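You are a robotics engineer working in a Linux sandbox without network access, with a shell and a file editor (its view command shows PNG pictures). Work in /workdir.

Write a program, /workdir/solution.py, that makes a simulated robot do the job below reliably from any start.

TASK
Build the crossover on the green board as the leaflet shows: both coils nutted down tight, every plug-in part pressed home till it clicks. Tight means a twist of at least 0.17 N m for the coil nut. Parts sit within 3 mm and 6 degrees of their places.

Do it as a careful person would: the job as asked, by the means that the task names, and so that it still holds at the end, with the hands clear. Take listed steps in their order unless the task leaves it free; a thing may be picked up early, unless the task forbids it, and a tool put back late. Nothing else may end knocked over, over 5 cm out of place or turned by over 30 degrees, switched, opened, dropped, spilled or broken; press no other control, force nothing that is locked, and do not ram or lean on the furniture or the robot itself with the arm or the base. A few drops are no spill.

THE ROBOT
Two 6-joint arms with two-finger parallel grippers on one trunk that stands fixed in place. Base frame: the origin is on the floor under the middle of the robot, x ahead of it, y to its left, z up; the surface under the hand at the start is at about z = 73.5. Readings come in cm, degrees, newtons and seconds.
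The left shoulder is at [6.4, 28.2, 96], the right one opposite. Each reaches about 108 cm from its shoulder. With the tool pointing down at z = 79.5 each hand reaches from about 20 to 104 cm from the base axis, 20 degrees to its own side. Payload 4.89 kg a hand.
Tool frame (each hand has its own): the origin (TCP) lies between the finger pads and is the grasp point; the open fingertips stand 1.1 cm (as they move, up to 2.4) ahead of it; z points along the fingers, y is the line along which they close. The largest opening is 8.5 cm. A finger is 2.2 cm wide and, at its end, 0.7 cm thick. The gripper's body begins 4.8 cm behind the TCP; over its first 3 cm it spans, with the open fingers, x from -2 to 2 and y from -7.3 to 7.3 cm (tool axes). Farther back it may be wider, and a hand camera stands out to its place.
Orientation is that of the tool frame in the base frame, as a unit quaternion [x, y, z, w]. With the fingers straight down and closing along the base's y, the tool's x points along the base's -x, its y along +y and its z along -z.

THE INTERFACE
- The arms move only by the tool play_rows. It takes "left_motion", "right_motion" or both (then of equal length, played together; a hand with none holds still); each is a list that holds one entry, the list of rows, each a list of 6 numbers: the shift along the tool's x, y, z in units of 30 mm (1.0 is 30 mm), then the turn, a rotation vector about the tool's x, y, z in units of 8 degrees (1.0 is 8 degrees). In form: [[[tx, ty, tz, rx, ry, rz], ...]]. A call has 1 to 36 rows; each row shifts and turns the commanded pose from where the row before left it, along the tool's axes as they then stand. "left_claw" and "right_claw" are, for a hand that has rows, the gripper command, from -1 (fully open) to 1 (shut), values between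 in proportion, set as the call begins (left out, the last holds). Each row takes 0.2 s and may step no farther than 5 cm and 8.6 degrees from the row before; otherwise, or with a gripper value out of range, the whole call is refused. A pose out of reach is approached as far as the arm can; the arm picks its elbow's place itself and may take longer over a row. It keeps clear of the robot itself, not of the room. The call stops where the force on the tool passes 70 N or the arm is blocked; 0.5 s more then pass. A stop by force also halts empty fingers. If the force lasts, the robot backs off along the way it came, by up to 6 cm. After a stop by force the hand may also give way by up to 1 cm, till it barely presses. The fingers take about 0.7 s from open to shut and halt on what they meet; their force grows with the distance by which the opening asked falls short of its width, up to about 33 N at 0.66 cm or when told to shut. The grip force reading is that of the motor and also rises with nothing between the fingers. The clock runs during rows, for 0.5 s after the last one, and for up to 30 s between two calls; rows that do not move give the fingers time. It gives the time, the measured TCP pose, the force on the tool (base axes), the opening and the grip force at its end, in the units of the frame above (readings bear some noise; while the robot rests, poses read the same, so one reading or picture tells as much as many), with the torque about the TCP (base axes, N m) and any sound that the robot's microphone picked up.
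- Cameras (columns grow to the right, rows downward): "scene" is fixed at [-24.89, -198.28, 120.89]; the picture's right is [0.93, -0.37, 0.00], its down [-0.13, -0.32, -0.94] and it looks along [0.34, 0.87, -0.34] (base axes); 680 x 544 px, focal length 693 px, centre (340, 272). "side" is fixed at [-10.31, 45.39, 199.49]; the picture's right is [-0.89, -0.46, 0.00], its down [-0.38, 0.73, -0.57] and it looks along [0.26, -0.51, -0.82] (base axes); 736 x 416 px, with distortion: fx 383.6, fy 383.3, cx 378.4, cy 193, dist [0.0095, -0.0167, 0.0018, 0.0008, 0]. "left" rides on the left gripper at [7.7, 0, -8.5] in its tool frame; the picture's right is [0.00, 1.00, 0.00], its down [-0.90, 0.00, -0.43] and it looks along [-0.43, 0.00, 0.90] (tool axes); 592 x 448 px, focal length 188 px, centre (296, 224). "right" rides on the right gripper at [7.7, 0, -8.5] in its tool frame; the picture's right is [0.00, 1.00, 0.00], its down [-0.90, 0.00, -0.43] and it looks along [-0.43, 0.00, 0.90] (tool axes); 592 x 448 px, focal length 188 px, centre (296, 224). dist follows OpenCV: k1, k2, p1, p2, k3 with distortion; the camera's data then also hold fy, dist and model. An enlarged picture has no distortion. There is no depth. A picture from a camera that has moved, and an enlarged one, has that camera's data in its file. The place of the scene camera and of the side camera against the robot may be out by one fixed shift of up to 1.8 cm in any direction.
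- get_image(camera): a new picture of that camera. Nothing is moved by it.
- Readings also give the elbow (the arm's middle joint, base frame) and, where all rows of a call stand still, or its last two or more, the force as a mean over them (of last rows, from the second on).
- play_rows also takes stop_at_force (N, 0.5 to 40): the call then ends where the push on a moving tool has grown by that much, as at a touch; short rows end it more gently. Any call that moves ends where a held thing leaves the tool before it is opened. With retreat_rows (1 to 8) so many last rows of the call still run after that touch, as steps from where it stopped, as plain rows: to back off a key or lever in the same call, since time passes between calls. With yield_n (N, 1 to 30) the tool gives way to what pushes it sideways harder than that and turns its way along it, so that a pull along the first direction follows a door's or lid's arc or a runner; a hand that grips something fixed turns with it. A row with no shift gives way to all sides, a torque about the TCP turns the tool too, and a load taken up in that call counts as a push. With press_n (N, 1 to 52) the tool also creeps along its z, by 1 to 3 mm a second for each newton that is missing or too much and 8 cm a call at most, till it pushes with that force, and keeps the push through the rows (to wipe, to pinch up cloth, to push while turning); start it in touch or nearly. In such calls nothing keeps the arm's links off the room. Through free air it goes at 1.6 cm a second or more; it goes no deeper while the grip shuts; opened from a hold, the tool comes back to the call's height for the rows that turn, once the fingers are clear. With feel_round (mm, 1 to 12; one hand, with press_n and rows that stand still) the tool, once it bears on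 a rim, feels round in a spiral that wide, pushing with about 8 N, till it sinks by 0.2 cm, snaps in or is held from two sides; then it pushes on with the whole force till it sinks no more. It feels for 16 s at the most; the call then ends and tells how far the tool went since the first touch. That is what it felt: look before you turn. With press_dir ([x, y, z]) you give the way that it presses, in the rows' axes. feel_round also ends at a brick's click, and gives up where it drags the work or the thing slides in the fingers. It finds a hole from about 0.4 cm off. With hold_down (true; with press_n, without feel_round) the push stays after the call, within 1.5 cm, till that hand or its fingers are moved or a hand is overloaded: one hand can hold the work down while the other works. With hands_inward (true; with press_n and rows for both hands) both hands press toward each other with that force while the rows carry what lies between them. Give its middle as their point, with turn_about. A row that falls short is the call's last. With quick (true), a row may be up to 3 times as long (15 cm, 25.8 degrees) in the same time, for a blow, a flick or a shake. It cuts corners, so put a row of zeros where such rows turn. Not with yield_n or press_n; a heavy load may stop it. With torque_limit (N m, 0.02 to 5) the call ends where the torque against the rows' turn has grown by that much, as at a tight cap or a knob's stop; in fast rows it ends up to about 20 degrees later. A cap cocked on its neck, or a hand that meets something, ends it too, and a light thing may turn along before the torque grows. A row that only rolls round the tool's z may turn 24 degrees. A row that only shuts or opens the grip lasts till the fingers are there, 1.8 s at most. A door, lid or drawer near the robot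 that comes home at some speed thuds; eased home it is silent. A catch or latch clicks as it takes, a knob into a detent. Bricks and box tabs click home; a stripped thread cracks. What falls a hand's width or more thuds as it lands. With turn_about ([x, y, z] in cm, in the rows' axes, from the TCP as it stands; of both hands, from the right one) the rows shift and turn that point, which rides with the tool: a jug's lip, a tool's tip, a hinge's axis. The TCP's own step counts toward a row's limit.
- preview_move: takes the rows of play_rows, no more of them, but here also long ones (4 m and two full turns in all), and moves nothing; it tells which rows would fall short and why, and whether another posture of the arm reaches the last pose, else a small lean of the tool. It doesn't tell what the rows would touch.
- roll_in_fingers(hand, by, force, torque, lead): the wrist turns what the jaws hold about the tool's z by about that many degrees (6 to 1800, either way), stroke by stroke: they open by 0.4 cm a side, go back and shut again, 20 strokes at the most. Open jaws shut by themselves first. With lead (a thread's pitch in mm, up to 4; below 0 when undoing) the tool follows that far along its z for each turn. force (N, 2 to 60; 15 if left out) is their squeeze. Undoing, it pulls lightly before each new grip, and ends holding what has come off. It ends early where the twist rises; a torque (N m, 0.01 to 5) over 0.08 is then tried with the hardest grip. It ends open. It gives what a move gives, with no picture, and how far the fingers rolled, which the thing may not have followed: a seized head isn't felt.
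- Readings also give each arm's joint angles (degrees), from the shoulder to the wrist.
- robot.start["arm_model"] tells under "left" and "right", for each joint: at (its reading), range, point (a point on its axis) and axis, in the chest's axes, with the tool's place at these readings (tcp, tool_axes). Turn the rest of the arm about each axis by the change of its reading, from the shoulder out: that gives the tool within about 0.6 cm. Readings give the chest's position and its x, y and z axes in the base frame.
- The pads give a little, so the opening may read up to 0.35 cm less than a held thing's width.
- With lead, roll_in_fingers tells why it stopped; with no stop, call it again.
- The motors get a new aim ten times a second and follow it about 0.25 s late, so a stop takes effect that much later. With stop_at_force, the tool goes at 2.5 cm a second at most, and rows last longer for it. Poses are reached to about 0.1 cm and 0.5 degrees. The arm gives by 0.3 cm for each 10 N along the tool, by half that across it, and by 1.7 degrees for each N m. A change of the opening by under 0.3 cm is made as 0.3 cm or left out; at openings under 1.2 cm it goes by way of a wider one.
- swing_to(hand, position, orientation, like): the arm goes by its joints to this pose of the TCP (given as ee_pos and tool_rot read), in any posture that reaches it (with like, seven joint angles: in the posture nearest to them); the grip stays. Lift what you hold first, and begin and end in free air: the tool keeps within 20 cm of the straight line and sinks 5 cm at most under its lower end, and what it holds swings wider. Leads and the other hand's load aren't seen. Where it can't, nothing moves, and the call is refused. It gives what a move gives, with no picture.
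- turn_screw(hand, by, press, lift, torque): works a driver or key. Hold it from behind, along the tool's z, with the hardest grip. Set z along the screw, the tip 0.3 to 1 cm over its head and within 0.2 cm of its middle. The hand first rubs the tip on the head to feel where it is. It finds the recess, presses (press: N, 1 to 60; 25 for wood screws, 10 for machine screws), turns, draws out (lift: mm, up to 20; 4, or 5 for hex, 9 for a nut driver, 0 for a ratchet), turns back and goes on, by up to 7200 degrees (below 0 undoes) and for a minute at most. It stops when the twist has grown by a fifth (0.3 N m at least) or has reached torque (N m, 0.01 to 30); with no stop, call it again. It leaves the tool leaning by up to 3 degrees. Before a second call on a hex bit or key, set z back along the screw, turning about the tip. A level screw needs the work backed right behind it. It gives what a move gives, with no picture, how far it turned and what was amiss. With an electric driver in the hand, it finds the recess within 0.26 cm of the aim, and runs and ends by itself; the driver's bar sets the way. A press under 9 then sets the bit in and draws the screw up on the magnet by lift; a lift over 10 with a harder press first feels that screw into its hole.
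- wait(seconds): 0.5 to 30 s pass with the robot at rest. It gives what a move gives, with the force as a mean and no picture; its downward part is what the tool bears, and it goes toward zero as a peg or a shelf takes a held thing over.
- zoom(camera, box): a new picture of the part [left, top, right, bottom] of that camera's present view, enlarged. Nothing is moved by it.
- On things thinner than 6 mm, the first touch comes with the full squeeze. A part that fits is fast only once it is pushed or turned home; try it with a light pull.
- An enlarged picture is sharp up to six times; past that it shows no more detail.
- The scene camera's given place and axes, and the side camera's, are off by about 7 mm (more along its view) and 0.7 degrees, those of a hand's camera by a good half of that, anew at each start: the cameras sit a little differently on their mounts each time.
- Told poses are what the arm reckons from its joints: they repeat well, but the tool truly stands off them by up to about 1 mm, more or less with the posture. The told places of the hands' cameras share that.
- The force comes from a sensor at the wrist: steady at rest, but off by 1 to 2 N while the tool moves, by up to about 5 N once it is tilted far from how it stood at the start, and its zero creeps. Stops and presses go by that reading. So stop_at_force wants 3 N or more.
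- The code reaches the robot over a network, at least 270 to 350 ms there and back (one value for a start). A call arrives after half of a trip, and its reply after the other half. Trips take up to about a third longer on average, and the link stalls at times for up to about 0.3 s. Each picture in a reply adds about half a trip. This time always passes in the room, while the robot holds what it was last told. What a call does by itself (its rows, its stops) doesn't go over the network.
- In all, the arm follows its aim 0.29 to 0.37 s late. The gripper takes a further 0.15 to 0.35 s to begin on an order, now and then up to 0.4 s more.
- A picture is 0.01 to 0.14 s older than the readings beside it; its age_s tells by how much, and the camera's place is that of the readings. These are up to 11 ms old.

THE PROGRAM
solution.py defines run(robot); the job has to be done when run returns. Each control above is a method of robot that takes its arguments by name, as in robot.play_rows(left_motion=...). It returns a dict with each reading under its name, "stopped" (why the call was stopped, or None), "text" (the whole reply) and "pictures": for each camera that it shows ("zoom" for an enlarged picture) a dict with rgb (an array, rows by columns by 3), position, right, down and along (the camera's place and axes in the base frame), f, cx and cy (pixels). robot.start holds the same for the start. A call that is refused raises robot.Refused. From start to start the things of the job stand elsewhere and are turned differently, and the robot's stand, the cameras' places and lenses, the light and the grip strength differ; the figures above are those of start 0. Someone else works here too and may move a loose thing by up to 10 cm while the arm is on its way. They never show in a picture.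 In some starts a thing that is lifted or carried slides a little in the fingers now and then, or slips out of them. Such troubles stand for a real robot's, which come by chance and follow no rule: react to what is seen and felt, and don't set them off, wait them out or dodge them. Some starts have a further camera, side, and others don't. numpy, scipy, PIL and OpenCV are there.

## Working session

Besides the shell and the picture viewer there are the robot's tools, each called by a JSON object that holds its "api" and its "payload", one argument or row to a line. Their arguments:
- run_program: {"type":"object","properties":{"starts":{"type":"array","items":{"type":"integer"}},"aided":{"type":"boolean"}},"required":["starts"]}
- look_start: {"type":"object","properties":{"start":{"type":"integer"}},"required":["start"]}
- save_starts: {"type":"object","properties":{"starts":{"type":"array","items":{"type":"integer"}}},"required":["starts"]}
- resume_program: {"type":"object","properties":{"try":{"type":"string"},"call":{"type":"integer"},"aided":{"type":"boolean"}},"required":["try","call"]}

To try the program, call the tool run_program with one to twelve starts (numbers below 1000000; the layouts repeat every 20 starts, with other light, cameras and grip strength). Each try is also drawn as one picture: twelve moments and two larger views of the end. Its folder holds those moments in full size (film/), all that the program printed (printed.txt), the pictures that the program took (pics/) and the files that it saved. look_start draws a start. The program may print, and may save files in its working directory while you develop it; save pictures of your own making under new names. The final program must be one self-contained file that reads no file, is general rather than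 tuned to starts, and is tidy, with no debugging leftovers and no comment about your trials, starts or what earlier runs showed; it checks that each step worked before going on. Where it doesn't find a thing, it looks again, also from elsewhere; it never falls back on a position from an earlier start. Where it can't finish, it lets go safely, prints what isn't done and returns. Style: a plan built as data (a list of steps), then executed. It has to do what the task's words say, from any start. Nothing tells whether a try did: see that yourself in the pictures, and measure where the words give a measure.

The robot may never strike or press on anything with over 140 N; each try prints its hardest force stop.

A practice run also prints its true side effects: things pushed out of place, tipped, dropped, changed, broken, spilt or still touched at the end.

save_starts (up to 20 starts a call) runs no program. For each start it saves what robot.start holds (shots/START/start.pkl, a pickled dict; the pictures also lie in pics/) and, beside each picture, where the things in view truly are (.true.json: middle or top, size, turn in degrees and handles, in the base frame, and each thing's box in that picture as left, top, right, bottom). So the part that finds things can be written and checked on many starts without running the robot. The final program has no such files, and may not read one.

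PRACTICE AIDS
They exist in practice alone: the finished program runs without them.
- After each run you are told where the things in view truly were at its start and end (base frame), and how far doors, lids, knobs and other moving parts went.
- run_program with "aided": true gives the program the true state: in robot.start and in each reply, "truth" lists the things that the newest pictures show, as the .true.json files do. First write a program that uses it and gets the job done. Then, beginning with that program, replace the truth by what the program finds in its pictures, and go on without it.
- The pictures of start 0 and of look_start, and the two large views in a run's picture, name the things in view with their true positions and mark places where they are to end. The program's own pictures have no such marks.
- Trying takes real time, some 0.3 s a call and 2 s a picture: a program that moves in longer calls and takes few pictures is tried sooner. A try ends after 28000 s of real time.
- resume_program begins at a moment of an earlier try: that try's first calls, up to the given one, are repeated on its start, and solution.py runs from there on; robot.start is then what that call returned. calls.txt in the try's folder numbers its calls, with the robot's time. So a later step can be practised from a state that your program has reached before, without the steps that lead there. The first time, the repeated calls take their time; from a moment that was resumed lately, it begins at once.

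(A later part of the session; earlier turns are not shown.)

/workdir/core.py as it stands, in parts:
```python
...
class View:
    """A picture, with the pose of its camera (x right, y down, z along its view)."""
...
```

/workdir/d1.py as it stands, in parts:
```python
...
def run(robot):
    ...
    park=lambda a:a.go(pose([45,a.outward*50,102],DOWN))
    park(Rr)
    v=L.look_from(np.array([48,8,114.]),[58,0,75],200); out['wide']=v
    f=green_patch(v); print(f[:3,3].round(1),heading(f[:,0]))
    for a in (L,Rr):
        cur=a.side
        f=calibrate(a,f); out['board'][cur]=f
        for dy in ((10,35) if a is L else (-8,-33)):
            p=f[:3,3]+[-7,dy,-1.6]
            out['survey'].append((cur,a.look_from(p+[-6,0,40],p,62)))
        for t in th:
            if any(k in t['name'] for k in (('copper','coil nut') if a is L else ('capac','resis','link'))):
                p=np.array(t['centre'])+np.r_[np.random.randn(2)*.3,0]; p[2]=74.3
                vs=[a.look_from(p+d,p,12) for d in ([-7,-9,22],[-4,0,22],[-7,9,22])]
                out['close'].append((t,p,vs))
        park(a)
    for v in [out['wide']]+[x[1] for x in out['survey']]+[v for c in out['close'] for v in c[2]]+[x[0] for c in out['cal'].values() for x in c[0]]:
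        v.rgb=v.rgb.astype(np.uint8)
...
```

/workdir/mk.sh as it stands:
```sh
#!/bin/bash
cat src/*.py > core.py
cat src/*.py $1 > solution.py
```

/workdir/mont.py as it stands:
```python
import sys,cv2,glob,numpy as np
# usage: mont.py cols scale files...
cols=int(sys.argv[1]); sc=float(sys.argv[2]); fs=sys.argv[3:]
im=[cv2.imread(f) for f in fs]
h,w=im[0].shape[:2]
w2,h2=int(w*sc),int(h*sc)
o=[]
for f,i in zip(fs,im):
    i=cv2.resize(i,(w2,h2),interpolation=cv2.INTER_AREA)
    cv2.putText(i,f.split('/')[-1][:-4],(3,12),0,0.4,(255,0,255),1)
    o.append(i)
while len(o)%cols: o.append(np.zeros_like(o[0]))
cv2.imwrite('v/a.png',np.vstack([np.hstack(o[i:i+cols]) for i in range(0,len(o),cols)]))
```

{"api": "run_program", "payload": {
  "starts": [0,1],
  "aided": true
}}

```text
start 0: the program ran to its end; ended at 179 s after 111 calls; force stops 0; side effects: none; picture: runs/007_start0/film.png
truly, at the start (base frame, cm): large copper coil middle [47.0, 44.0, 74.9], turned 177.0 degrees; small copper coil middle [67.0, 31.5, 74.5], turned -60.0 degrees; large capacitor middle [71.8, -8.6, 74.9], turned -42.0 degrees; medium capacitor middle [45.6, -20.1, 74.4], turned 107.0 degrees; small capacitor middle [47.2, -11.0, 74.2], turned -33.0 degrees; power resistor middle [67.5, -34.3, 74.1], turned -40.0 degrees; power resistor middle [47.9, 0.9, 74.1], turned -1.0 degrees; link plug middle [60.7, -35.1, 74.1], turned 71.0 degrees; link plug middle [47.9, -25.7, 74.1], turned 0.0 degrees; coil nut middle [44.6, 9.5, 74.1], turned -161.0 degrees; coil nut middle [55.2, 25.8, 74.1], turned -25.0 degrees; leaflet middle [86.6, -16.5, 86.8], turned -91.0 degrees; bass port middle [55.0, 61.0, 75.7], turned -90.0 degrees; control knob middle [62.5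, 58.5, 74.3], turned -90.0 degrees
truly, at the end (base frame, cm): large copper coil middle [47.0, 44.0, 74.9], turned 177.0 degrees; small copper coil middle [67.0, 31.5, 74.5], turned -60.0 degrees; large capacitor middle [71.8, -8.6, 74.9], turned -42.0 degrees; medium capacitor middle [45.6, -20.1, 74.4], turned 107.0 degrees; small capacitor middle [47.2, -11.0, 74.2], turned -33.0 degrees; power resistor middle [67.5, -34.3, 74.1], turned -40.0 degrees; power resistor middle [47.9, 0.9, 74.1], turned -1.0 degrees; link plug middle [60.7, -35.1, 74.1], turned 71.0 degrees; link plug middle [47.9, -25.7, 74.1], turned 0.0 degrees; coil nut middle [44.6, 9.5, 74.1], turned -161.0 degrees; coil nut middle [55.2, 25.8, 74.1], turned -25.0 degrees; bass port middle [55.0, 61.0, 75.7], turned -90.0 degrees; control knob middle [62.5, 58.5, 74.3], turned -90.0 degrees; small tweeter middle [55.0, 69.0, 74.7], turned -90.0 degrees; full range driver middle [63.0, 66.5, 75.1], turned -90.0 degrees; brass thumb nut middle [47.7, 73.8, 74.1], turned -90.0 degrees
[62.4  7.  75.1] 0.0
left [14, 14, 14, 13, 12, 12, 13, 14] [0.15 0.33 0.94] [ 0.52 -0.06  0.38] [62.46  6.98 75.  ] -0.05 0.59
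right [13, 11, 10, 9, 10, 12, 11, 9] [-0.07 -0.05  1.41] [-0.24 -0.29  0.16] [62.52  7.   75.16] 0.04 0.51

start 1: the program ran to its end; ended at 169 s after 111 calls; force stops 0; side effects: none; picture: runs/007_start1/film.png
truly, at the start (base frame, cm): large copper coil middle [51.7, 27.2, 74.9], turned 116.0 degrees; small copper coil middle [59.0, 18.6, 74.5], turned -99.0 degrees; large capacitor middle [38.1, -19.1, 74.7], turned 39.0 degrees; medium capacitor middle [52.8, -46.9, 74.4], turned 62.0 degrees; small capacitor middle [37.5, -10.2, 74.2], turned -116.0 degrees; power resistor middle [40.7, 2.4, 74.1], turned 74.0 degrees; power resistor middle [53.3, -22.0, 74.7], turned -176.0 degrees; link plug middle [62.9, -35.9, 74.1], turned -124.0 degrees; link plug middle [41.9, -44.0, 74.1], turned 27.0 degrees; coil nut middle [66.8, 5.8, 74.1], turned -40.0 degrees; coil nut middle [47.5, 15.6, 74.1], turned -140.0 degrees; leaflet middle [77.7, -26.9, 86.8], turned -86.0 degrees; diffuser chart middle [81.1, 18.0, 86.8], turned 90.0 degrees; oak diffuser block middle [99.5, -36.5, 80.0], turned 85.0 degrees; walnut diffuser block middle [99.5, -28.5, 80.5], turned 92.0 degrees
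truly, at the end (base frame, cm): large copper coil middle [51.7, 27.2, 74.9], turned 116.0 degrees; small copper coil middle [59.0, 18.6, 74.5], turned -99.0 degrees; large capacitor middle [38.1, -19.1, 74.7], turned 39.0 degrees; medium capacitor middle [52.8, -46.9, 74.4], turned 62.0 degrees; small capacitor middle [37.5, -10.2, 74.2], turned -116.0 degrees; power resistor middle [40.7, 2.4, 74.1], turned 74.0 degrees; power resistor middle [53.3, -22.0, 74.7], turned -176.0 degrees; link plug middle [62.9, -35.9, 74.1], turned -124.0 degrees; link plug middle [41.9, -44.0, 74.1], turned 27.0 degrees; coil nut middle [66.8, 5.8, 74.1], turned -40.0 degrees; coil nut middle [47.5, 15.6, 74.1], turned -140.0 degrees; bass port middle [45.0, 51.0, 75.7], turned -90.0 degrees; full range driver middle [53.0, 56.5, 75.1], turned -90.0 degrees; control knob middle [52.5, 48.5, 74.3], turned -90.0 degrees; small tweeter middle [45.0, 59.0, 74.7], turned -90.0 degrees; control knob middle [58.5, 48.5, 74.3], turned -90.0 degrees
[51.8 -2.7 75.1] 0.0
left [14, 14, 14, 13, 10, 12, 13, 12] [0.08 0.36 0.64] [-0.16 -0.39 -0.25] [52.52 -3.02 75.03] 0.27 0.57
right [14, 14, 14, 12, 13, 12, 11, 13] [ 0.06 -0.33 -0.73] [-0.14  0.18  0.42] [52.6  -3.02 75.04] 0.31 0.54
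```

```bash
df -h /workdir | tail -1; du -sh /workdir/runs/*
```

```text
/dev/vda        252G  1.6G   80G   2% /
8.9M	/workdir/runs/002_start0
9.5M	/workdir/runs/003_start0
19M	/workdir/runs/004_start0
5.3M	/workdir/runs/005_start0
8.6M	/workdir/runs/006_start0
63M	/workdir/runs/007_start0
63M	/workdir/runs/007_start1
```

```bash
cd /workdir; cat > data.py <<'EOF'
import pickle,glob,os
from core import *
def _un(o):
    if isinstance(o,dict) and '_v' in o:
        v=View.__new__(View); v.__dict__.update({k:x for k,x in o.items() if k!='_v'}); v.rgb=v.rgb.astype(np.float32); return v
    if isinstance(o,dict): return {k:_un(v) for k,v in o.items()}
    if isinstance(o,list): return [_un(v) for v in o]
    return o
def load(f): return _un(pickle.load(open(f,'rb')))
def files(): return sorted(glob.glob('/workdir/runs/*/data.pkl'),key=lambda f:int(f.split('start')[1].split('/')[0]))
def num(f): return int(f.split('start')[1].split('/')[0])
def sheet(ims,cols,sc=1,name='v/a.png'):
    o=[cv2.resize(np.clip(i,0,255).astype(np.uint8),None,fx=sc,fy=sc,interpolation=cv2.INTER_AREA) for i in ims]
    while len(o)%cols: o.append(np.zeros_like(o[0]))
    cv2.imwrite(name,np.vstack([np.hstack(o[i:i+cols]) for i in range(0,len(o),cols)])[:,:,::-1])
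EOF
python3 -c "
from data import *
d=load(files()[1])
ims=[v.rgb for s,v in d['survey']]
for c in d['close']:
    if c[0]['tilt'] not in (0,90) or c[0]['centre'][0]>62: ims+=[v.rgb for v in c[2]]
sheet(ims[:12],4,.55)
"
```

```text
(no output)
```

View /workdir/v/a.png

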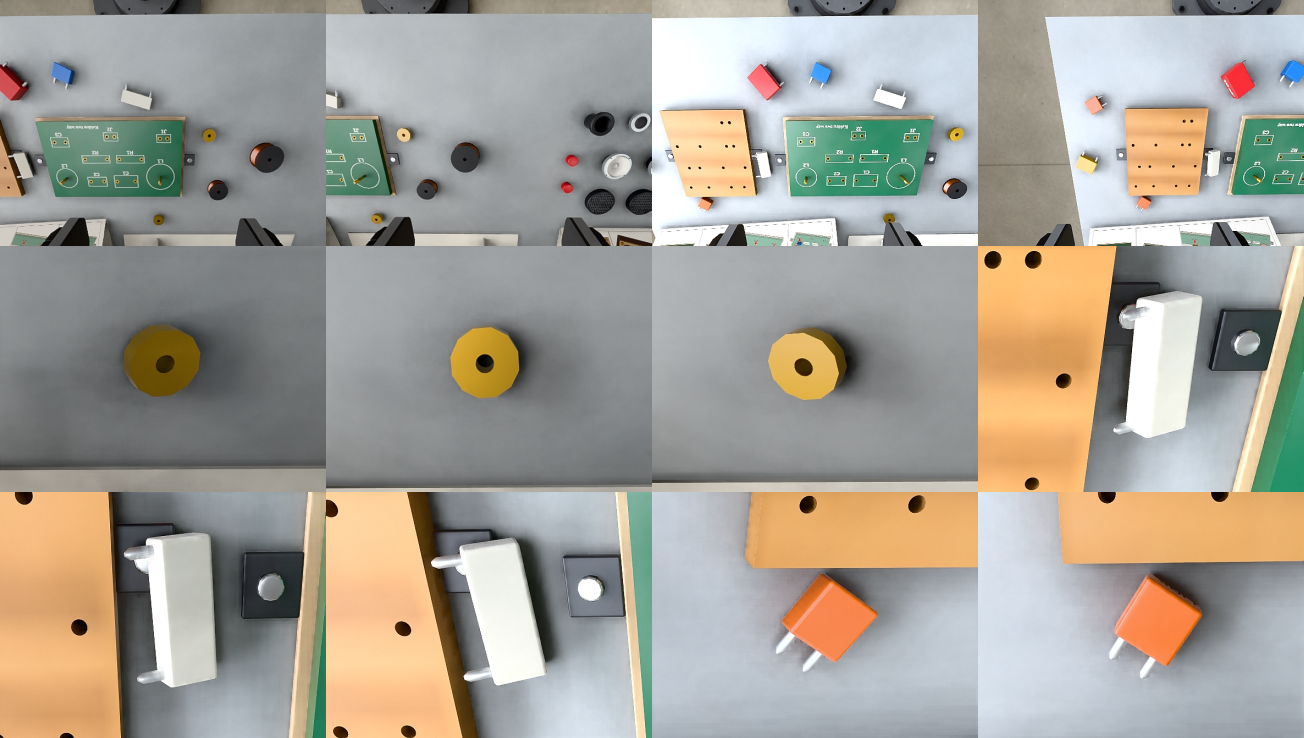

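```bash
cd /workdir; sed -i 's/p=f\[:3,3\]+\[-7,dy,-1.6\]/p=f[:3,3]+[-4,dy,-1.6]/; s/a.look_from(p+\[-6,0,40\],p,62)/a.look_from(p+[-3,0,40],p,62,0,-8)/' d1.py; ./mk.sh d1.py
```

```text
(no output)
```

{"api": "run_program", "payload": {
  "starts": [2,3,4,6,7,8,9,10,13,15,16,18],
  "aided": true
}}

```text
start 2: the program ran to its end; ended at 177 s after 111 calls; force stops 0; side effects: none; picture: runs/008_start2/film.png
truly, at the start (base frame, cm): large copper coil middle [58.7, 40.7, 74.9], turned 57.0 degrees; small copper coil middle [59.4, 28.1, 74.5], turned -35.0 degrees; large capacitor middle [37.7, -14.9, 74.7], turned -69.0 degrees; medium capacitor middle [36.4, -5.4, 74.4], turned 138.0 degrees; small capacitor middle [34.6, -22.5, 74.2], turned 110.0 degrees; power resistor middle [50.2, -15.0, 74.2], turned -8.0 degrees; power resistor middle [39.7, -35.5, 74.1], turned -126.0 degrees; link plug middle [62.2, -3.2, 74.1], turned 170.0 degrees; link plug middle [56.0, -39.1, 74.1], turned 2.0 degrees; coil nut middle [41.3, 21.3, 74.1], turned -1.0 degrees; coil nut middle [59.1, 19.6, 74.1], turned 79.0 degrees; leaflet middle [77.6, -21.5, 86.8], turned -96.0 degrees; diffuser chart middle [81.1, 23.0, 86.8], turned 90.0 degrees; oak diffuser block middle [99.5, -31.5, 80.0], turned 85.0 degrees; walnut diffuser block middle [99.5, -23.5, 80.5], turned 92.0 degrees
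truly, at the end (base frame, cm): large copper coil middle [58.7, 40.7, 74.9], turned 57.0 degrees; small copper coil middle [59.4, 28.1, 74.5], turned -35.0 degrees; large capacitor middle [37.7, -14.9, 74.7], turned -69.0 degrees; medium capacitor middle [36.4, -5.4, 74.4], turned 138.0 degrees; small capacitor middle [34.6, -22.5, 74.2], turned 110.0 degrees; power resistor middle [50.2, -15.0, 74.2], turned -8.0 degrees; power resistor middle [39.7, -35.5, 74.1], turned -126.0 degrees; link plug middle [62.2, -3.2, 74.1], turned 170.0 degrees; link plug middle [56.0, -39.1, 74.1], turned 2.0 degrees; coil nut middle [41.3, 21.3, 74.1], turned -1.0 degrees; coil nut middle [59.1, 19.6, 74.1], turned 79.0 degrees; bass port middle [45.0, 56.0, 75.7], turned -90.0 degrees; control knob middle [52.5, 53.5, 74.3], turned -90.0 degrees; full range driver middle [53.0, 61.5, 75.1], turned -90.0 degrees; small tweeter middle [45.0, 64.0, 74.7], turned -90.0 degrees; control knob middle [58.5, 53.5, 74.3], turned -90.0 degrees
[52.6  6.7 75.1] 0.0
left [13, 14, 14, 13, 11, 12, 12, 14] [-0.43 -0.34  0.3 ] [-0.08  0.09  0.01] [52.44  2.02 75.08] 0.06 0.55
right [14, 14, 14, 13, 12, 12, 13, 14] [-0.12  0.28 -0.25] [-0.16 -0.27  0.01] [52.5   2.02 75.15] 0.13 0.65

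start 3: the program crashed; ended at 108 s after 64 calls; force stops 0; side effects: none; picture: runs/008_start3/film.png
truly, at the start (base frame, cm): large copper coil middle [50.2, 19.4, 74.9], turned -73.0 degrees; small copper coil middle [52.6, 36.8, 74.5], turned 82.0 degrees; large capacitor middle [45.2, -8.8, 74.7], turned 31.0 degrees; medium capacitor middle [60.3, -16.1, 75.5], turned -164.0 degrees; small capacitor middle [45.9, -33.8, 74.2], turned -36.0 degrees; power resistor middle [45.6, -18.4, 74.1], turned 75.0 degrees; power resistor middle [72.3, -33.4, 74.1], turned -115.0 degrees; link plug middle [73.2, -9.2, 74.1], turned -5.0 degrees; link plug middle [51.1, -19.0, 74.1], turned 7.0 degrees; coil nut middle [69.8, 32.6, 74.1], turned -82.0 degrees; coil nut middle [51.4, 10.3, 74.1], turned -85.0 degrees; diffuser chart middle [91.1, 23.0, 86.8], turned 90.0 degrees
truly, at the end (base frame, cm): large copper coil middle [50.2, 19.4, 74.9], turned -73.0 degrees; small copper coil middle [52.6, 36.8, 74.5], turned 82.0 degrees; large capacitor middle [45.2, -8.8, 74.7], turned 31.0 degrees; medium capacitor middle [60.3, -16.1, 75.5], turned -164.0 degrees; small capacitor middle [45.9, -33.8, 74.2], turned -36.0 degrees; power resistor middle [45.6, -18.4, 74.1], turned 75.0 degrees; power resistor middle [72.3, -33.4, 74.1], turned -115.0 degrees; link plug middle [73.2, -9.2, 74.1], turned -5.0 degrees; link plug middle [51.1, -19.0, 74.1], turned 7.0 degrees; coil nut middle [69.8, 32.6, 74.1], turned -82.0 degrees; coil nut middle [51.4, 10.3, 74.1], turned -85.0 degrees; bass port middle [55.0, 56.0, 75.7], turned -90.0 degrees; leaflet middle [87.3, -21.3, 86.8], turned -93.0 degrees; small tweeter middle [55.0, 64.0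, 74.7], turned -90.0 degrees; diffuser chart middle [91.1, 23.0, 86.8], turned 90.0 degrees; control knob middle [62.5, 53.5, 74.3], turned -90.0 degrees
[62.8  1.9 75.1] 0.629598557949066
left [14, 14, 14, 13, 13, 12, 13, 14] [ 0.22 -0.39  0.02] [-0.05  0.02  0.26] [62.49  2.   75.06] 0.19 0.62
right [12, 9, 10, 9, 8, 10, 9, 6] [-0.05  0.    1.85] [-0.04  0.4  -0.26] [62.49  1.98 75.05] 0.1 4.9
Traceback (most recent call last):
  File "solution.py", line 407, in run
    f=calibrate(a,f); out['board'][cur]=f
  File "solution.py", line 385, in calibrate
    raise Failed("the views of the board do not agree")
<run_path>.Failed: the views of the board do not agree

start 4: the program crashed; ended at 91 s after 56 calls; force stops 0; side effects: none; picture: runs/008_start4/film.png
truly, at the start (base frame, cm): large copper coil middle [73.2, 27.0, 74.9], turned 157.0 degrees; small copper coil middle [81.8, 31.5, 74.5], turned -74.0 degrees; large capacitor middle [51.2, -9.0, 74.7], turned -159.0 degrees; medium capacitor middle [62.8, -34.3, 74.4], turned -38.0 degrees; small capacitor middle [71.0, -11.5, 75.1], turned 48.0 degrees; power resistor middle [51.0, -17.6, 74.1], turned -28.0 degrees; power resistor middle [58.0, -7.5, 74.1], turned -69.0 degrees; link plug middle [77.8, 2.3, 74.1], turned 96.0 degrees; link plug middle [52.9, -1.7, 74.1], turned -3.0 degrees; coil nut middle [58.3, 25.8, 74.1], turned -148.0 degrees; coil nut middle [71.8, 37.4, 74.1], turned 2.0 degrees; bass port middle [60.0, 61.0, 75.7], turned -90.0 degrees; control knob middle [67.5, 58.5, 74.3], turned -90.0 degrees; control knob middle [73.5, 58.5, 74.3], turned -90.0 degrees; small tweeter middle [60.0, 69.0, 74.7], turned -90.0 degrees; full range driver middle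 [68.0, 66.5, 75.1], turned -90.0 degrees
truly, at the end (base frame, cm): large copper coil middle [73.2, 27.0, 74.9], turned 157.0 degrees; small copper coil middle [81.8, 31.5, 74.5], turned -74.0 degrees; large capacitor middle [51.2, -9.0, 74.7], turned -159.0 degrees; medium capacitor middle [62.8, -34.3, 74.4], turned -38.0 degrees; small capacitor middle [71.0, -11.5, 75.1], turned 48.0 degrees; power resistor middle [51.0, -17.6, 74.1], turned -28.0 degrees; power resistor middle [58.0, -7.5, 74.1], turned -69.0 degrees; link plug middle [77.8, 2.3, 74.1], turned 96.0 degrees; link plug middle [52.9, -1.7, 74.1], turned -3.0 degrees; coil nut middle [58.3, 25.8, 74.1], turned -148.0 degrees; coil nut middle [71.8, 37.4, 74.1], turned 2.0 degrees; leaflet middle [93.7, -17.2, 86.8], turned -87.0 degrees; diffuser chart middle [96.1, 28.0, 86.8], turned 90.0 degrees; bass port middle [60.0, 61.0, 75.7], turned -90.0 degrees; small tweeter middle [60.0, 69.0, 74.7], turned -90.0 degrees; control knob middle [67.5, 58.5, 74.3], turned -90.0 degrees
[67.4  6.6 75.1] 0.0
left [14, 14, 14, 13, 12, 12, 13, 14] [0.13 0.01 0.34] [-0.15  0.37 -0.07] [67.56  7.   75.05] -0.22 0.85
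Traceback (most recent call last):
  File "solution.py", line 407, in run
    f=calibrate(a,f); out['board'][cur]=f
  File "solution.py", line 372, in calibrate
    view = arm.look_from(frame[:3, 3] - distance * sight, frame[:3, 3], 33, yaw, pitch)
  File "solution.py", line 258, in look_from
    self.go(pose(eye - axes @ CAMERA_PLACE, axes))
    ~~~~~~~^^^^^^^^^^^^^^^^^^^^^^^^^^^^^^^^^^^^^^^
  File "solution.py", line 229, in go
    raise Failed(f"the {self.side} arm does not reach {target[:3, 3].round(1)}")
<run_path>.Failed: the right arm does not reach [77.5  7.1 90.6]

start 6: the program crashed; ended at 4 s after 3 calls; force stops 0; side effects: none; picture: runs/008_start6/film.png
truly, at the start (base frame, cm): large copper coil middle [62.3, 15.2, 74.9], turned -140.0 degrees; small copper coil middle [46.9, 36.0, 74.5], turned 132.0 degrees; large capacitor middle [41.4, -17.4, 74.8], turned 68.0 degrees; medium capacitor middle [38.5, -45.5, 74.4], turned -96.0 degrees; small capacitor middle [64.4, -29.7, 74.2], turned -134.0 degrees; power resistor middle [42.4, -0.6, 74.1], turned -95.0 degrees; power resistor middle [66.1, -50.6, 74.1], turned -60.0 degrees; link plug middle [34.7, -11.8, 74.1], turned 26.0 degrees; link plug middle [63.9, -21.1, 74.1], turned -140.0 degrees; coil nut middle [48.5, 17.9, 74.1], turned 34.0 degrees; coil nut middle [37.0, 0.7, 74.1], turned 174.0 degrees; diffuser chart middle [81.1, 13.0, 86.8], turned 90.0 degrees; leaflet middle [81.8, -31.2, 86.8], turned -93.0 degrees; walnut diffuser block middle [99.5, -33.5, 80.5], turned 92.0 degrees; control knob middle [58.5, 43.5, 74.3], turned -90.0 degrees; control knob middle [52.5, 43.5, 74.3], turned -90.0 degrees
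truly, at the end (base frame, cm): large copper coil middle [62.3, 15.2, 74.9], turned -140.0 degrees; small copper coil middle [46.9, 36.0, 74.5], turned 132.0 degrees; large capacitor middle [41.4, -17.4, 74.8], turned 68.0 degrees; medium capacitor middle [38.5, -45.5, 74.4], turned -96.0 degrees; small capacitor middle [64.4, -29.7, 74.2], turned -134.0 degrees; power resistor middle [42.4, -0.6, 74.1], turned -95.0 degrees; power resistor middle [66.1, -50.6, 74.1], turned -60.0 degrees; link plug middle [34.7, -11.8, 74.1], turned 26.0 degrees; link plug middle [63.9, -21.1, 74.1], turned -140.0 degrees; coil nut middle [48.5, 17.9, 74.1], turned 34.0 degrees; coil nut middle [37.0, 0.7, 74.1], turned 174.0 degrees; diffuser chart middle [81.1, 13.0, 86.8], turned 90.0 degrees
Traceback (most recent call last):
  File "solution.py", line 404, in run
    f=green_patch(v); print(f[:3,3].round(1),heading(f[:,0]))
                            ~^^^^^^
TypeError: 'NoneType' object is not subscriptable

start 7: the program crashed; ended at 98 s after 56 calls; force stops 0; side effects: none; picture: runs/008_start7/film.png
truly, at the start (base frame, cm): large copper coil middle [65.8, 34.3, 74.9], turned -130.0 degrees; small copper coil middle [52.7, 13.8, 74.5], turned -128.0 degrees; large capacitor middle [53.8, -4.3, 74.7], turned -150.0 degrees; medium capacitor middle [78.2, -30.1, 74.4], turned 79.0 degrees; small capacitor middle [50.8, 3.8, 74.2], turned 46.0 degrees; power resistor middle [51.7, -19.4, 74.1], turned 153.0 degrees; power resistor middle [54.0, -26.5, 74.1], turned -6.0 degrees; link plug middle [60.1, -6.4, 74.1], turned 132.0 degrees; link plug middle [69.1, -3.9, 74.5], turned 98.0 degrees; coil nut middle [77.2, 41.2, 74.1], turned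 1.0 degrees; coil nut middle [81.6, 15.0, 74.1], turned -34.0 degrees; diffuser chart middle [96.1, 33.0, 86.8], turned 90.0 degrees; control knob middle [67.5, 63.5, 74.3], turned -90.0 degrees; bass port middle [60.0, 66.0, 75.7], turned -90.0 degrees; control knob middle [73.5, 63.5, 74.3], turned -90.0 degrees
truly, at the end (base frame, cm): large copper coil middle [65.8, 34.3, 74.9], turned -130.0 degrees; small copper coil middle [52.7, 13.8, 74.5], turned -128.0 degrees; large capacitor middle [53.8, -4.3, 74.7], turned -150.0 degrees; medium capacitor middle [78.2, -30.1, 74.4], turned 79.0 degrees; small capacitor middle [50.8, 3.8, 74.2], turned 46.0 degrees; power resistor middle [51.7, -19.4, 74.1], turned 153.0 degrees; power resistor middle [54.0, -26.5, 74.1], turned -6.0 degrees; link plug middle [60.1, -6.4, 74.1], turned 132.0 degrees; link plug middle [69.1, -3.9, 74.5], turned 98.0 degrees; coil nut middle [77.2, 41.2, 74.1], turned 1.0 degrees; coil nut middle [81.6, 15.0, 74.1], turned -34.0 degrees; leaflet middle [95.2, -12.5, 86.8], turned -85.0 degrees; diffuser chart middle [96.1, 33.0, 86.8], turned 90.0 degrees; bass port middle [60.0, 66.0, 75.7], turned -90.0 degrees; control knob middle [67.5, 63.5, 74.3], turned -90.0 degrees; small tweeter middle [60.0, 74.0, 74.7], turned -90.0 degrees
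[67.6 12.1 75.1] 0.0
left [14, 14, 14, 13, 12, 12, 13, 14] [ 0.04 -0.06 -0.54] [ 0.1   0.15 -0.12] [67.54 12.07 75.11] 0.12 0.75
Traceback (most recent call last):
  File "solution.py", line 407, in run
    f=calibrate(a,f); out['board'][cur]=f
  File "solution.py", line 372, in calibrate
    view = arm.look_from(frame[:3, 3] - distance * sight, frame[:3, 3], 33, yaw, pitch)
  File "solution.py", line 258, in look_from
    self.go(pose(eye - axes @ CAMERA_PLACE, axes))
    ~~~~~~~^^^^^^^^^^^^^^^^^^^^^^^^^^^^^^^^^^^^^^^
  File "solution.py", line 229, in go
    raise Failed(f"the {self.side} arm does not reach {target[:3, 3].round(1)}")
<run_path>.Failed: the right arm does not reach [78.  11.7 90.7]

start 8: the program crashed; ended at 18 s after 11 calls; force stops 0; side effects: none; picture: runs/008_start8/film.png
truly, at the start (base frame, cm): large copper coil middle [64.6, 46.5, 74.9], turned 56.0 degrees; small copper coil middle [55.2, 9.0, 74.5], turned 102.0 degrees; large capacitor middle [54.0, -4.4, 74.7], turned -122.0 degrees; medium capacitor middle [56.3, -20.2, 74.4], turned -144.0 degrees; small capacitor middle [56.9, -11.1, 74.2], turned 88.0 degrees; power resistor middle [61.8, -0.9, 74.1], turned 70.0 degrees; power resistor middle [79.9, -14.0, 74.1], turned 14.0 degrees; link plug middle [82.5, -4.0, 74.1], turned 106.0 degrees; link plug middle [71.1, -16.7, 74.5], turned 85.0 degrees; coil nut middle [79.9, 33.9, 74.1], turned -131.0 degrees; coil nut middle [56.6, 20.8, 74.1], turned -122.0 degrees; bass port middle [65.0, 56.0, 75.7], turned -90.0 degrees; control knob middle [72.5, 53.5, 74.3], turned -90.0 degrees; leaflet middle [98.9, -21.7, 86.8], turned -84.0 degrees; control knob middle [78.5, 53.5, 74.3], turned -90.0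 degrees; full range driver middle [73.0, 61.5, 75.1], turned -90.0 degrees
truly, at the end (base frame, cm): large copper coil middle [64.6, 46.5, 74.9], turned 56.0 degrees; small copper coil middle [55.2, 9.0, 74.5], turned 102.0 degrees; large capacitor middle [54.0, -4.4, 74.7], turned -122.0 degrees; medium capacitor middle [56.3, -20.2, 74.4], turned -144.0 degrees; small capacitor middle [56.9, -11.1, 74.2], turned 88.0 degrees; power resistor middle [61.8, -0.9, 74.1], turned 70.0 degrees; power resistor middle [79.9, -14.0, 74.1], turned 14.0 degrees; link plug middle [82.5, -4.0, 74.1], turned 106.0 degrees; link plug middle [71.1, -16.7, 74.5], turned 85.0 degrees; coil nut middle [79.9, 33.9, 74.1], turned -131.0 degrees; coil nut middle [56.6, 20.8, 74.1], turned -122.0 degrees; leaflet middle [98.9, -21.7, 86.8], turned -84.0 degrees; diffuser chart middle [101.1, 23.0, 86.8], turned 90.0 degrees; cherry diffuser block middle [119.5, -15.5, 79.5], turned 89.0 degrees; birch diffuser block middle [119.5, 19.5, 77.0], turned 87.0 degrees
[72.2  1.6 75.1] 0.0
Traceback (most recent call last):
  File "solution.py", line 407, in run
    f=calibrate(a,f); out['board'][cur]=f
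  File "solution.py", line 372, in calibrate
    view = arm.look_from(frame[:3, 3] - distance * sight, frame[:3, 3], 33, yaw, pitch)
  File "solution.py", line 258, in look_from
    self.go(pose(eye - axes @ CAMERA_PLACE, axes))
    ~~~~~~~^^^^^^^^^^^^^^^^^^^^^^^^^^^^^^^^^^^^^^^
  File "solution.py", line 229, in go
    raise Failed(f"the {self.side} arm does not reach {target[:3, 3].round(1)}")
<run_path>.Failed: the left arm does not reach [82.7  1.6 90.7]

start 9: the program ran to its end; ended at 167 s after 111 calls; force stops 0; side effects: none; picture: runs/008_start9/film.png
truly, at the start (base frame, cm): large copper coil middle [60.4, 38.9, 74.9], turned -169.0 degrees; small copper coil middle [53.0, 29.4, 74.5], turned 70.0 degrees; large capacitor middle [57.5, -34.1, 74.7], turned -148.0 degrees; medium capacitor middle [43.4, -9.3, 74.4], turned -159.0 degrees; small capacitor middle [57.6, -10.0, 74.6], turned -43.0 degrees; power resistor middle [42.1, -0.7, 74.1], turned -149.0 degrees; power resistor middle [42.2, -33.8, 74.1], turned -47.0 degrees; link plug middle [43.7, -24.8, 74.1], turned -77.0 degrees; link plug middle [69.9, -10.6, 74.1], turned -90.0 degrees; coil nut middle [70.9, 17.8, 74.1], turned -123.0 degrees; coil nut middle [40.7, 21.4, 74.1], turned -58.0 degrees; leaflet middle [85.0, -15.7, 86.8], turned -89.0 degrees
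truly, at the end (base frame, cm): large copper coil middle [60.4, 38.9, 74.9], turned -169.0 degrees; small copper coil middle [53.0, 29.4, 74.5], turned 70.0 degrees; large capacitor middle [57.5, -34.1, 74.7], turned -148.0 degrees; medium capacitor middle [43.4, -9.3, 74.4], turned -159.0 degrees; small capacitor middle [57.6, -10.0, 74.6], turned -43.0 degrees; power resistor middle [42.1, -0.7, 74.1], turned -149.0 degrees; power resistor middle [42.2, -33.8, 74.1], turned -47.0 degrees; link plug middle [43.7, -24.8, 74.1], turned -77.0 degrees; link plug middle [69.9, -10.6, 74.1], turned -90.0 degrees; coil nut middle [70.9, 17.8, 74.1], turned -123.0 degrees; coil nut middle [40.7, 21.4, 74.1], turned -58.0 degrees; bass port middle [50.0, 61.0, 75.7], turned -90.0 degrees; control knob middle [57.5, 58.5, 74.3], turned -90.0 degrees; small tweeter middle [50.0, 69.0, 74.7], turned -90.0 degrees; full range driver middle [58.0, 66.5, 75.1], turned -90.0 degrees; control knob middle [63.5, 58.5, 74.3], turned -90.0 degrees
[57.5  7.2 75.1] 0.0
left [14, 14, 14, 13, 12, 12, 13, 14] [-0.19  0.04 -0.74] [-0.09  0.07  0.32] [57.47  6.92 75.17] -0.02 0.59
right [14, 14, 14, 14, 12, 12, 13, 14] [ 0.43 -0.15 -0.29] [-0.   -0.13  0.36] [57.48  7.02 75.21] 0.0 0.67

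start 10: the program crashed; ended at 91 s after 56 calls; force stops 0; side effects: none; picture: runs/008_start10/film.png
truly, at the start (base frame, cm): large copper coil middle [62.8, 24.1, 74.9], turned -52.0 degrees; small copper coil middle [77.2, 32.1, 74.5], turned -165.0 degrees; large capacitor middle [52.2, -14.5, 74.7], turned -9.0 degrees; medium capacitor middle [54.3, -26.8, 74.4], turned -25.0 degrees; small capacitor middle [68.8, -39.9, 74.2], turned -59.0 degrees; power resistor middle [76.5, -11.1, 74.5], turned 73.0 degrees; power resistor middle [61.5, -15.4, 74.1], turned -3.0 degrees; link plug middle [52.5, -7.5, 74.1], turned 154.0 degrees; link plug middle [77.3, -24.1, 74.1], turned -76.0 degrees; coil nut middle [51.3, 2.1, 74.1], turned -85.0 degrees; coil nut middle [71.2, 41.9, 74.1], turned -165.0 degrees; leaflet middle [92.2, -21.8, 86.8], turned -87.0 degrees; bass port middle [60.0, 56.0, 75.7], turned -90.0 degrees; control knob middle [67.5, 53.5, 74.3], turned -90.0 degrees
truly, at the end (base frame, cm): large copper coil middle [62.8, 24.1, 74.9], turned -52.0 degrees; small copper coil middle [77.2, 32.1, 74.5], turned -165.0 degrees; large capacitor middle [52.2, -14.5, 74.7], turned -9.0 degrees; medium capacitor middle [54.3, -26.8, 74.4], turned -25.0 degrees; small capacitor middle [68.8, -39.9, 74.2], turned -59.0 degrees; power resistor middle [76.5, -11.1, 74.5], turned 73.0 degrees; power resistor middle [61.5, -15.4, 74.1], turned -3.0 degrees; link plug middle [52.5, -7.5, 74.1], turned 154.0 degrees; link plug middle [77.3, -24.1, 74.1], turned -76.0 degrees; coil nut middle [51.3, 2.1, 74.1], turned -85.0 degrees; coil nut middle [71.2, 41.9, 74.1], turned -165.0 degrees; leaflet middle [92.2, -21.8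, 86.8], turned -87.0 degrees; diffuser chart middle [96.1, 23.0, 86.8], turned 90.0 degrees; bass port middle [60.0, 56.0, 75.7], turned -90.0 degrees; small tweeter middle [60.0, 64.0, 74.7], turned -90.0 degrees; brass thumb nut middle [52.7, 68.8, 74.1], turned -90.0 degrees
[67.5  2.2 75.1] 0.6510604023933411
left [14, 14, 13, 13, 11, 12, 13, 13] [ 0.32  0.14 -0.86] [ 0.36 -0.51 -0.58] [67.55  2.01 74.97] 0.16 0.83
Traceback (most recent call last):
  File "solution.py", line 407, in run
    f=calibrate(a,f); out['board'][cur]=f
  File "solution.py", line 372, in calibrate
    view = arm.look_from(frame[:3, 3] - distance * sight, frame[:3, 3], 33, yaw, pitch)
  File "solution.py", line 258, in look_from
    self.go(pose(eye - axes @ CAMERA_PLACE, axes))
    ~~~~~~~^^^^^^^^^^^^^^^^^^^^^^^^^^^^^^^^^^^^^^^
  File "solution.py", line 229, in go
    raise Failed(f"the {self.side} arm does not reach {target[:3, 3].round(1)}")
<run_path>.Failed: the right arm does not reach [78.4  2.3 90.5]

start 13: the program ran to its end; ended at 175 s after 111 calls; force stops 0; side effects: none; picture: runs/008_start13/film.png
truly, at the start (base frame, cm): large copper coil middle [64.5, 24.9, 74.9], turned 14.0 degrees; small copper coil middle [76.6, 3.5, 74.5], turned -112.0 degrees; large capacitor middle [48.1, 1.0, 74.7], turned -10.0 degrees; medium capacitor middle [72.4, -9.8, 74.6], turned 15.0 degrees; small capacitor middle [45.2, -5.8, 74.2], turned -112.0 degrees; power resistor middle [65.4, -36.0, 74.1], turned -170.0 degrees; power resistor middle [44.2, -33.0, 74.1], turned -53.0 degrees; link plug middle [72.5, -24.9, 74.1], turned 135.0 degrees; link plug middle [46.5, -18.6, 74.1], turned -146.0 degrees; coil nut middle [55.4, 28.2, 74.1], turned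 -1.0 degrees; coil nut middle [56.9, 22.5, 74.1], turned -13.0 degrees; leaflet middle [85.9, -22.0, 86.8], turned -90.0 degrees; control knob middle [62.5, 53.5, 74.3], turned -90.0 degrees; bass port middle [55.0, 56.0, 75.7], turned -90.0 degrees; control knob middle [68.5, 53.5, 74.3], turned -90.0 degrees; diffuser chart middle [91.1, 23.0, 86.8], turned 90.0 degrees
truly, at the end (base frame, cm): large copper coil middle [64.5, 24.9, 74.9], turned 14.0 degrees; small copper coil middle [76.6, 3.5, 74.5], turned -112.0 degrees; large capacitor middle [48.1, 1.0, 74.7], turned -10.0 degrees; medium capacitor middle [72.4, -9.8, 74.6], turned 15.0 degrees; small capacitor middle [45.2, -5.8, 74.2], turned -112.0 degrees; power resistor middle [65.4, -36.0, 74.1], turned -170.0 degrees; power resistor middle [44.2, -33.0, 74.1], turned -53.0 degrees; link plug middle [72.5, -24.9, 74.1], turned 135.0 degrees; link plug middle [46.5, -18.6, 74.1], turned -146.0 degrees; coil nut middle [55.4, 28.2, 74.1], turned -1.0 degrees; coil nut middle [56.9, 22.5, 74.1], turned -13.0 degrees; bass port middle [55.0, 56.0, 75.7], turned -90.0 degrees; small tweeter middle [55.0, 64.0, 74.7], turned -90.0 degrees; control knob middle [62.5, 53.5, 74.3], turned -90.0 degrees; brass thumb nut middle [47.7, 68.8, 74.1], turned -90.0 degrees; full range driver middle [63.0, 61.5, 75.1], turned -90.0 degrees
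[63.5  2.1 75.1] 0.6510604023933411
left [14, 14, 13, 14, 12, 12, 13, 14] [ 0.14 -0.63 -0.92] [ 0.23 -0.07  0.06] [62.55  2.02 75.08] 0.25 0.58
right [14, 14, 14, 13, 12, 12, 13, 14] [-0.06 -0.32  0.15] [ 0.16  0.16 -0.41] [62.54  2.03 75.09] 0.16 0.72

start 15: the program ran to its end; ended at 175 s after 114 calls; force stops 0; side effects: none; picture: runs/008_start15/film.png
truly, at the start (base frame, cm): large copper coil middle [58.8, 35.5, 74.9], turned -97.0 degrees; small copper coil middle [67.8, 19.4, 74.5], turned -149.0 degrees; large capacitor middle [79.2, -24.3, 74.7], turned 100.0 degrees; medium capacitor middle [52.9, -11.9, 74.4], turned -67.0 degrees; small capacitor middle [68.7, -20.4, 74.3], turned -12.0 degrees; power resistor middle [51.6, -37.3, 74.1], turned 70.0 degrees; power resistor middle [56.9, -3.0, 74.3], turned 59.0 degrees; link plug middle [49.5, 3.9, 74.1], turned 18.0 degrees; link plug middle [61.8, -19.7, 74.1], turned -33.0 degrees; coil nut middle [80.0, 10.2, 74.1], turned -22.0 degrees; coil nut middle [79.5, 20.7, 74.1], turned -84.0 degrees; leaflet middle [96.1, -27.0, 86.8], turned -86.0 degrees
truly, at the end (base frame, cm): large copper coil middle [58.8, 35.5, 74.9], turned -97.0 degrees; small copper coil middle [67.8, 19.4, 74.5], turned -149.0 degrees; large capacitor middle [79.2, -24.3, 74.7], turned 100.0 degrees; medium capacitor middle [52.9, -11.9, 74.4], turned -67.0 degrees; small capacitor middle [68.7, -20.4, 74.3], turned -12.0 degrees; power resistor middle [51.6, -37.3, 74.1], turned 70.0 degrees; power resistor middle [56.9, -3.0, 74.3], turned 59.0 degrees; link plug middle [49.5, 3.9, 74.1], turned 18.0 degrees; link plug middle [61.8, -19.7, 74.1], turned -33.0 degrees; coil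 nut middle [80.0, 10.2, 74.1], turned -22.0 degrees; coil nut middle [79.5, 20.7, 74.1], turned -84.0 degrees; bass port middle [60.0, 51.0, 75.7], turned -90.0 degrees; brass thumb nut middle [52.7, 63.8, 74.1], turned -90.0 degrees; small tweeter middle [60.0, 59.0, 74.7], turned -90.0 degrees; brass thumb nut middle [52.7, 69.6, 74.1], turned -90.0 degrees; small tweeter middle [60.0, 66.0, 74.7], turned -90.0 degrees
[67.6 -3.  75.1] 0.0
left [14, 14, 14, 13, 9, 12, 13, 14] [-0.17  0.11  0.44] [0.25 0.04 0.42] [67.52 -2.99 75.12] -0.1 0.72
right [14, 14, 14, 12, 13, 12, 13, 14] [ 0.35 -0.16 -0.1 ] [-0.21  0.15  0.15] [67.53 -2.99 75.02] -0.09 0.59

start 16: the program ran to its end; ended at 182 s after 117 calls; force stops 0; side effects: none; picture: runs/008_start16/film.png
truly, at the start (base frame, cm): large copper coil middle [64.0, 21.0, 74.9], turned 1.0 degrees; small copper coil middle [81.4, -2.3, 74.5], turned 178.0 degrees; large capacitor middle [57.1, -5.0, 75.0], turned -148.0 degrees; medium capacitor middle [53.3, 1.3, 74.4], turned -80.0 degrees; small capacitor middle [80.2, -17.0, 74.2], turned -5.0 degrees; power resistor middle [59.3, -17.2, 74.6], turned -47.0 degrees; power resistor middle [68.7, -20.7, 74.3], turned -175.0 degrees; link plug middle [48.6, -9.2, 74.1], turned -106.0 degrees; link plug middle [76.4, -42.1, 74.1], turned -130.0 degrees; coil nut middle [81.4, 9.5, 74.1], turned -133.0 degrees; coil nut middle [54.4, 8.2, 74.1], turned -123.0 degrees; bass port middle [60.0, 51.0, 75.7], turned -90.0 degrees; control knob middle [67.5, 48.5, 74.3], turned -90.0 degrees
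truly, at the end (base frame, cm): large copper coil middle [64.0, 21.0, 74.9], turned 1.0 degrees; small copper coil middle [81.4, -2.3, 74.5], turned 178.0 degrees; large capacitor middle [57.1, -5.0, 75.0], turned -148.0 degrees; medium capacitor middle [53.3, 1.3, 74.4], turned -80.0 degrees; small capacitor middle [80.2, -17.0, 74.2], turned -5.0 degrees; power resistor middle [59.3, -17.2, 74.6], turned -47.0 degrees; power resistor middle [68.7, -20.7, 74.3], turned -175.0 degrees; link plug middle [48.6, -9.2, 74.1], turned -106.0 degrees; link plug middle [76.4, -42.1, 74.1], turned -130.0 degrees; coil nut middle [81.4, 9.5, 74.1], turned -133.0 degrees; coil nut middle [54.4, 8.2, 74.1], turned -123.0 degrees; bass port middle [60.0, 51.0, 75.7], turned -90.0 degrees; brass thumb nut middle [52.7, 63.8, 74.1], turned -90.0 degrees; small tweeter middle [60.0, 59.0, 74.7], turned -90.0 degrees; brass thumb nut middle [52.7, 69.6, 74.1], turned -90.0 degrees; small tweeter middle [60.0, 66.0, 74.7], turned -90.0 degrees
[67.8 -2.3 75.1] 1.847610354423523
left [14, 14, 14, 13, 11, 12, 13, 14] [-0.28  0.    0.05] [ 0.09 -0.34  0.04] [67.52 -2.98 75.12] 0.07 0.61
right [14, 14, 14, 13, 12, 12, 13, 14] [ 0.49 -0.1   0.77] [-0.09  0.03  0.35] [67.5  -3.01 75.06] 0.02 0.57

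start 18: the program crashed; ended at 19 s after 11 calls; force stops 0; side effects: none; picture: runs/008_start18/film.png
truly, at the start (base frame, cm): large copper coil middle [55.6, 24.1, 74.9], turned -77.0 degrees; small copper coil middle [83.3, 48.5, 74.5], turned 111.0 degrees; large capacitor middle [84.0, -29.9, 74.7], turned 95.0 degrees; medium capacitor middle [65.1, -34.6, 74.4], turned 116.0 degrees; small capacitor middle [62.9, 0.3, 74.5], turned 5.0 degrees; power resistor middle [62.0, 6.9, 74.4], turned -172.0 degrees; power resistor middle [58.5, -23.2, 74.1], turned 14.0 degrees; link plug middle [82.2, 1.6, 74.1], turned 79.0 degrees; link plug middle [82.6, -14.9, 74.1], turned 161.0 degrees; coil nut middle [66.6, 32.0, 74.1], turned 4.0 degrees; coil nut middle [56.9, 38.1, 74.1], turned 164.0 degrees; control knob middle [72.5, 58.5, 74.3], turned -90.0 degrees; bass port middle [65.0, 61.0, 75.7], turned -90.0 degrees; control knob middle [78.5, 58.5, 74.3], turned -90.0 degrees; diffuser chart middle [101.1, 28.0, 86.8], turned 90.0 degrees
truly, at the end (base frame, cm): large copper coil middle [55.6, 24.1, 74.9], turned -77.0 degrees; small copper coil middle [83.3, 48.5, 74.5], turned 111.0 degrees; large capacitor middle [84.0, -29.9, 74.7], turned 95.0 degrees; medium capacitor middle [65.1, -34.6, 74.4], turned 116.0 degrees; small capacitor middle [62.9, 0.3, 74.5], turned 5.0 degrees; power resistor middle [62.0, 6.9, 74.4], turned -172.0 degrees; power resistor middle [58.5, -23.2, 74.1], turned 14.0 degrees; link plug middle [82.2, 1.6, 74.1], turned 79.0 degrees; link plug middle [82.6, -14.9, 74.1], turned 161.0 degrees; coil nut middle [66.6, 32.0, 74.1], turned 4.0 degrees; coil nut middle [56.9, 38.1, 74.1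], turned 164.0 degrees; leaflet middle [98.0, -17.3, 86.8], turned -95.0 degrees; diffuser chart middle [101.1, 28.0, 86.8], turned 90.0 degrees; cherry diffuser block middle [119.5, -10.5, 79.5], turned 89.0 degrees; birch diffuser block middle [119.5, 24.5, 77.0], turned 87.0 degrees
[72.5  7.2 75.1] 0.0
Traceback (most recent call last):
  File "solution.py", line 407, in run
    f=calibrate(a,f); out['board'][cur]=f
  File "solution.py", line 372, in calibrate
    view = arm.look_from(frame[:3, 3] - distance * sight, frame[:3, 3], 33, yaw, pitch)
  File "solution.py", line 258, in look_from
    self.go(pose(eye - axes @ CAMERA_PLACE, axes))
    ~~~~~~~^^^^^^^^^^^^^^^^^^^^^^^^^^^^^^^^^^^^^^^
  File "solution.py", line 229, in go
    raise Failed(f"the {self.side} arm does not reach {target[:3, 3].round(1)}")
<run_path>.Failed: the left arm does not reach [83.   6.9 90.7]
```

```bash
cd /workdir
python3 mont.py 3 0.6 runs/008_start6/pics/*zoom.png $(ls runs/008_start3/pics/*zoom.png | tail -8 | sed -n '1p;8p')
```

```text
(no output)
```

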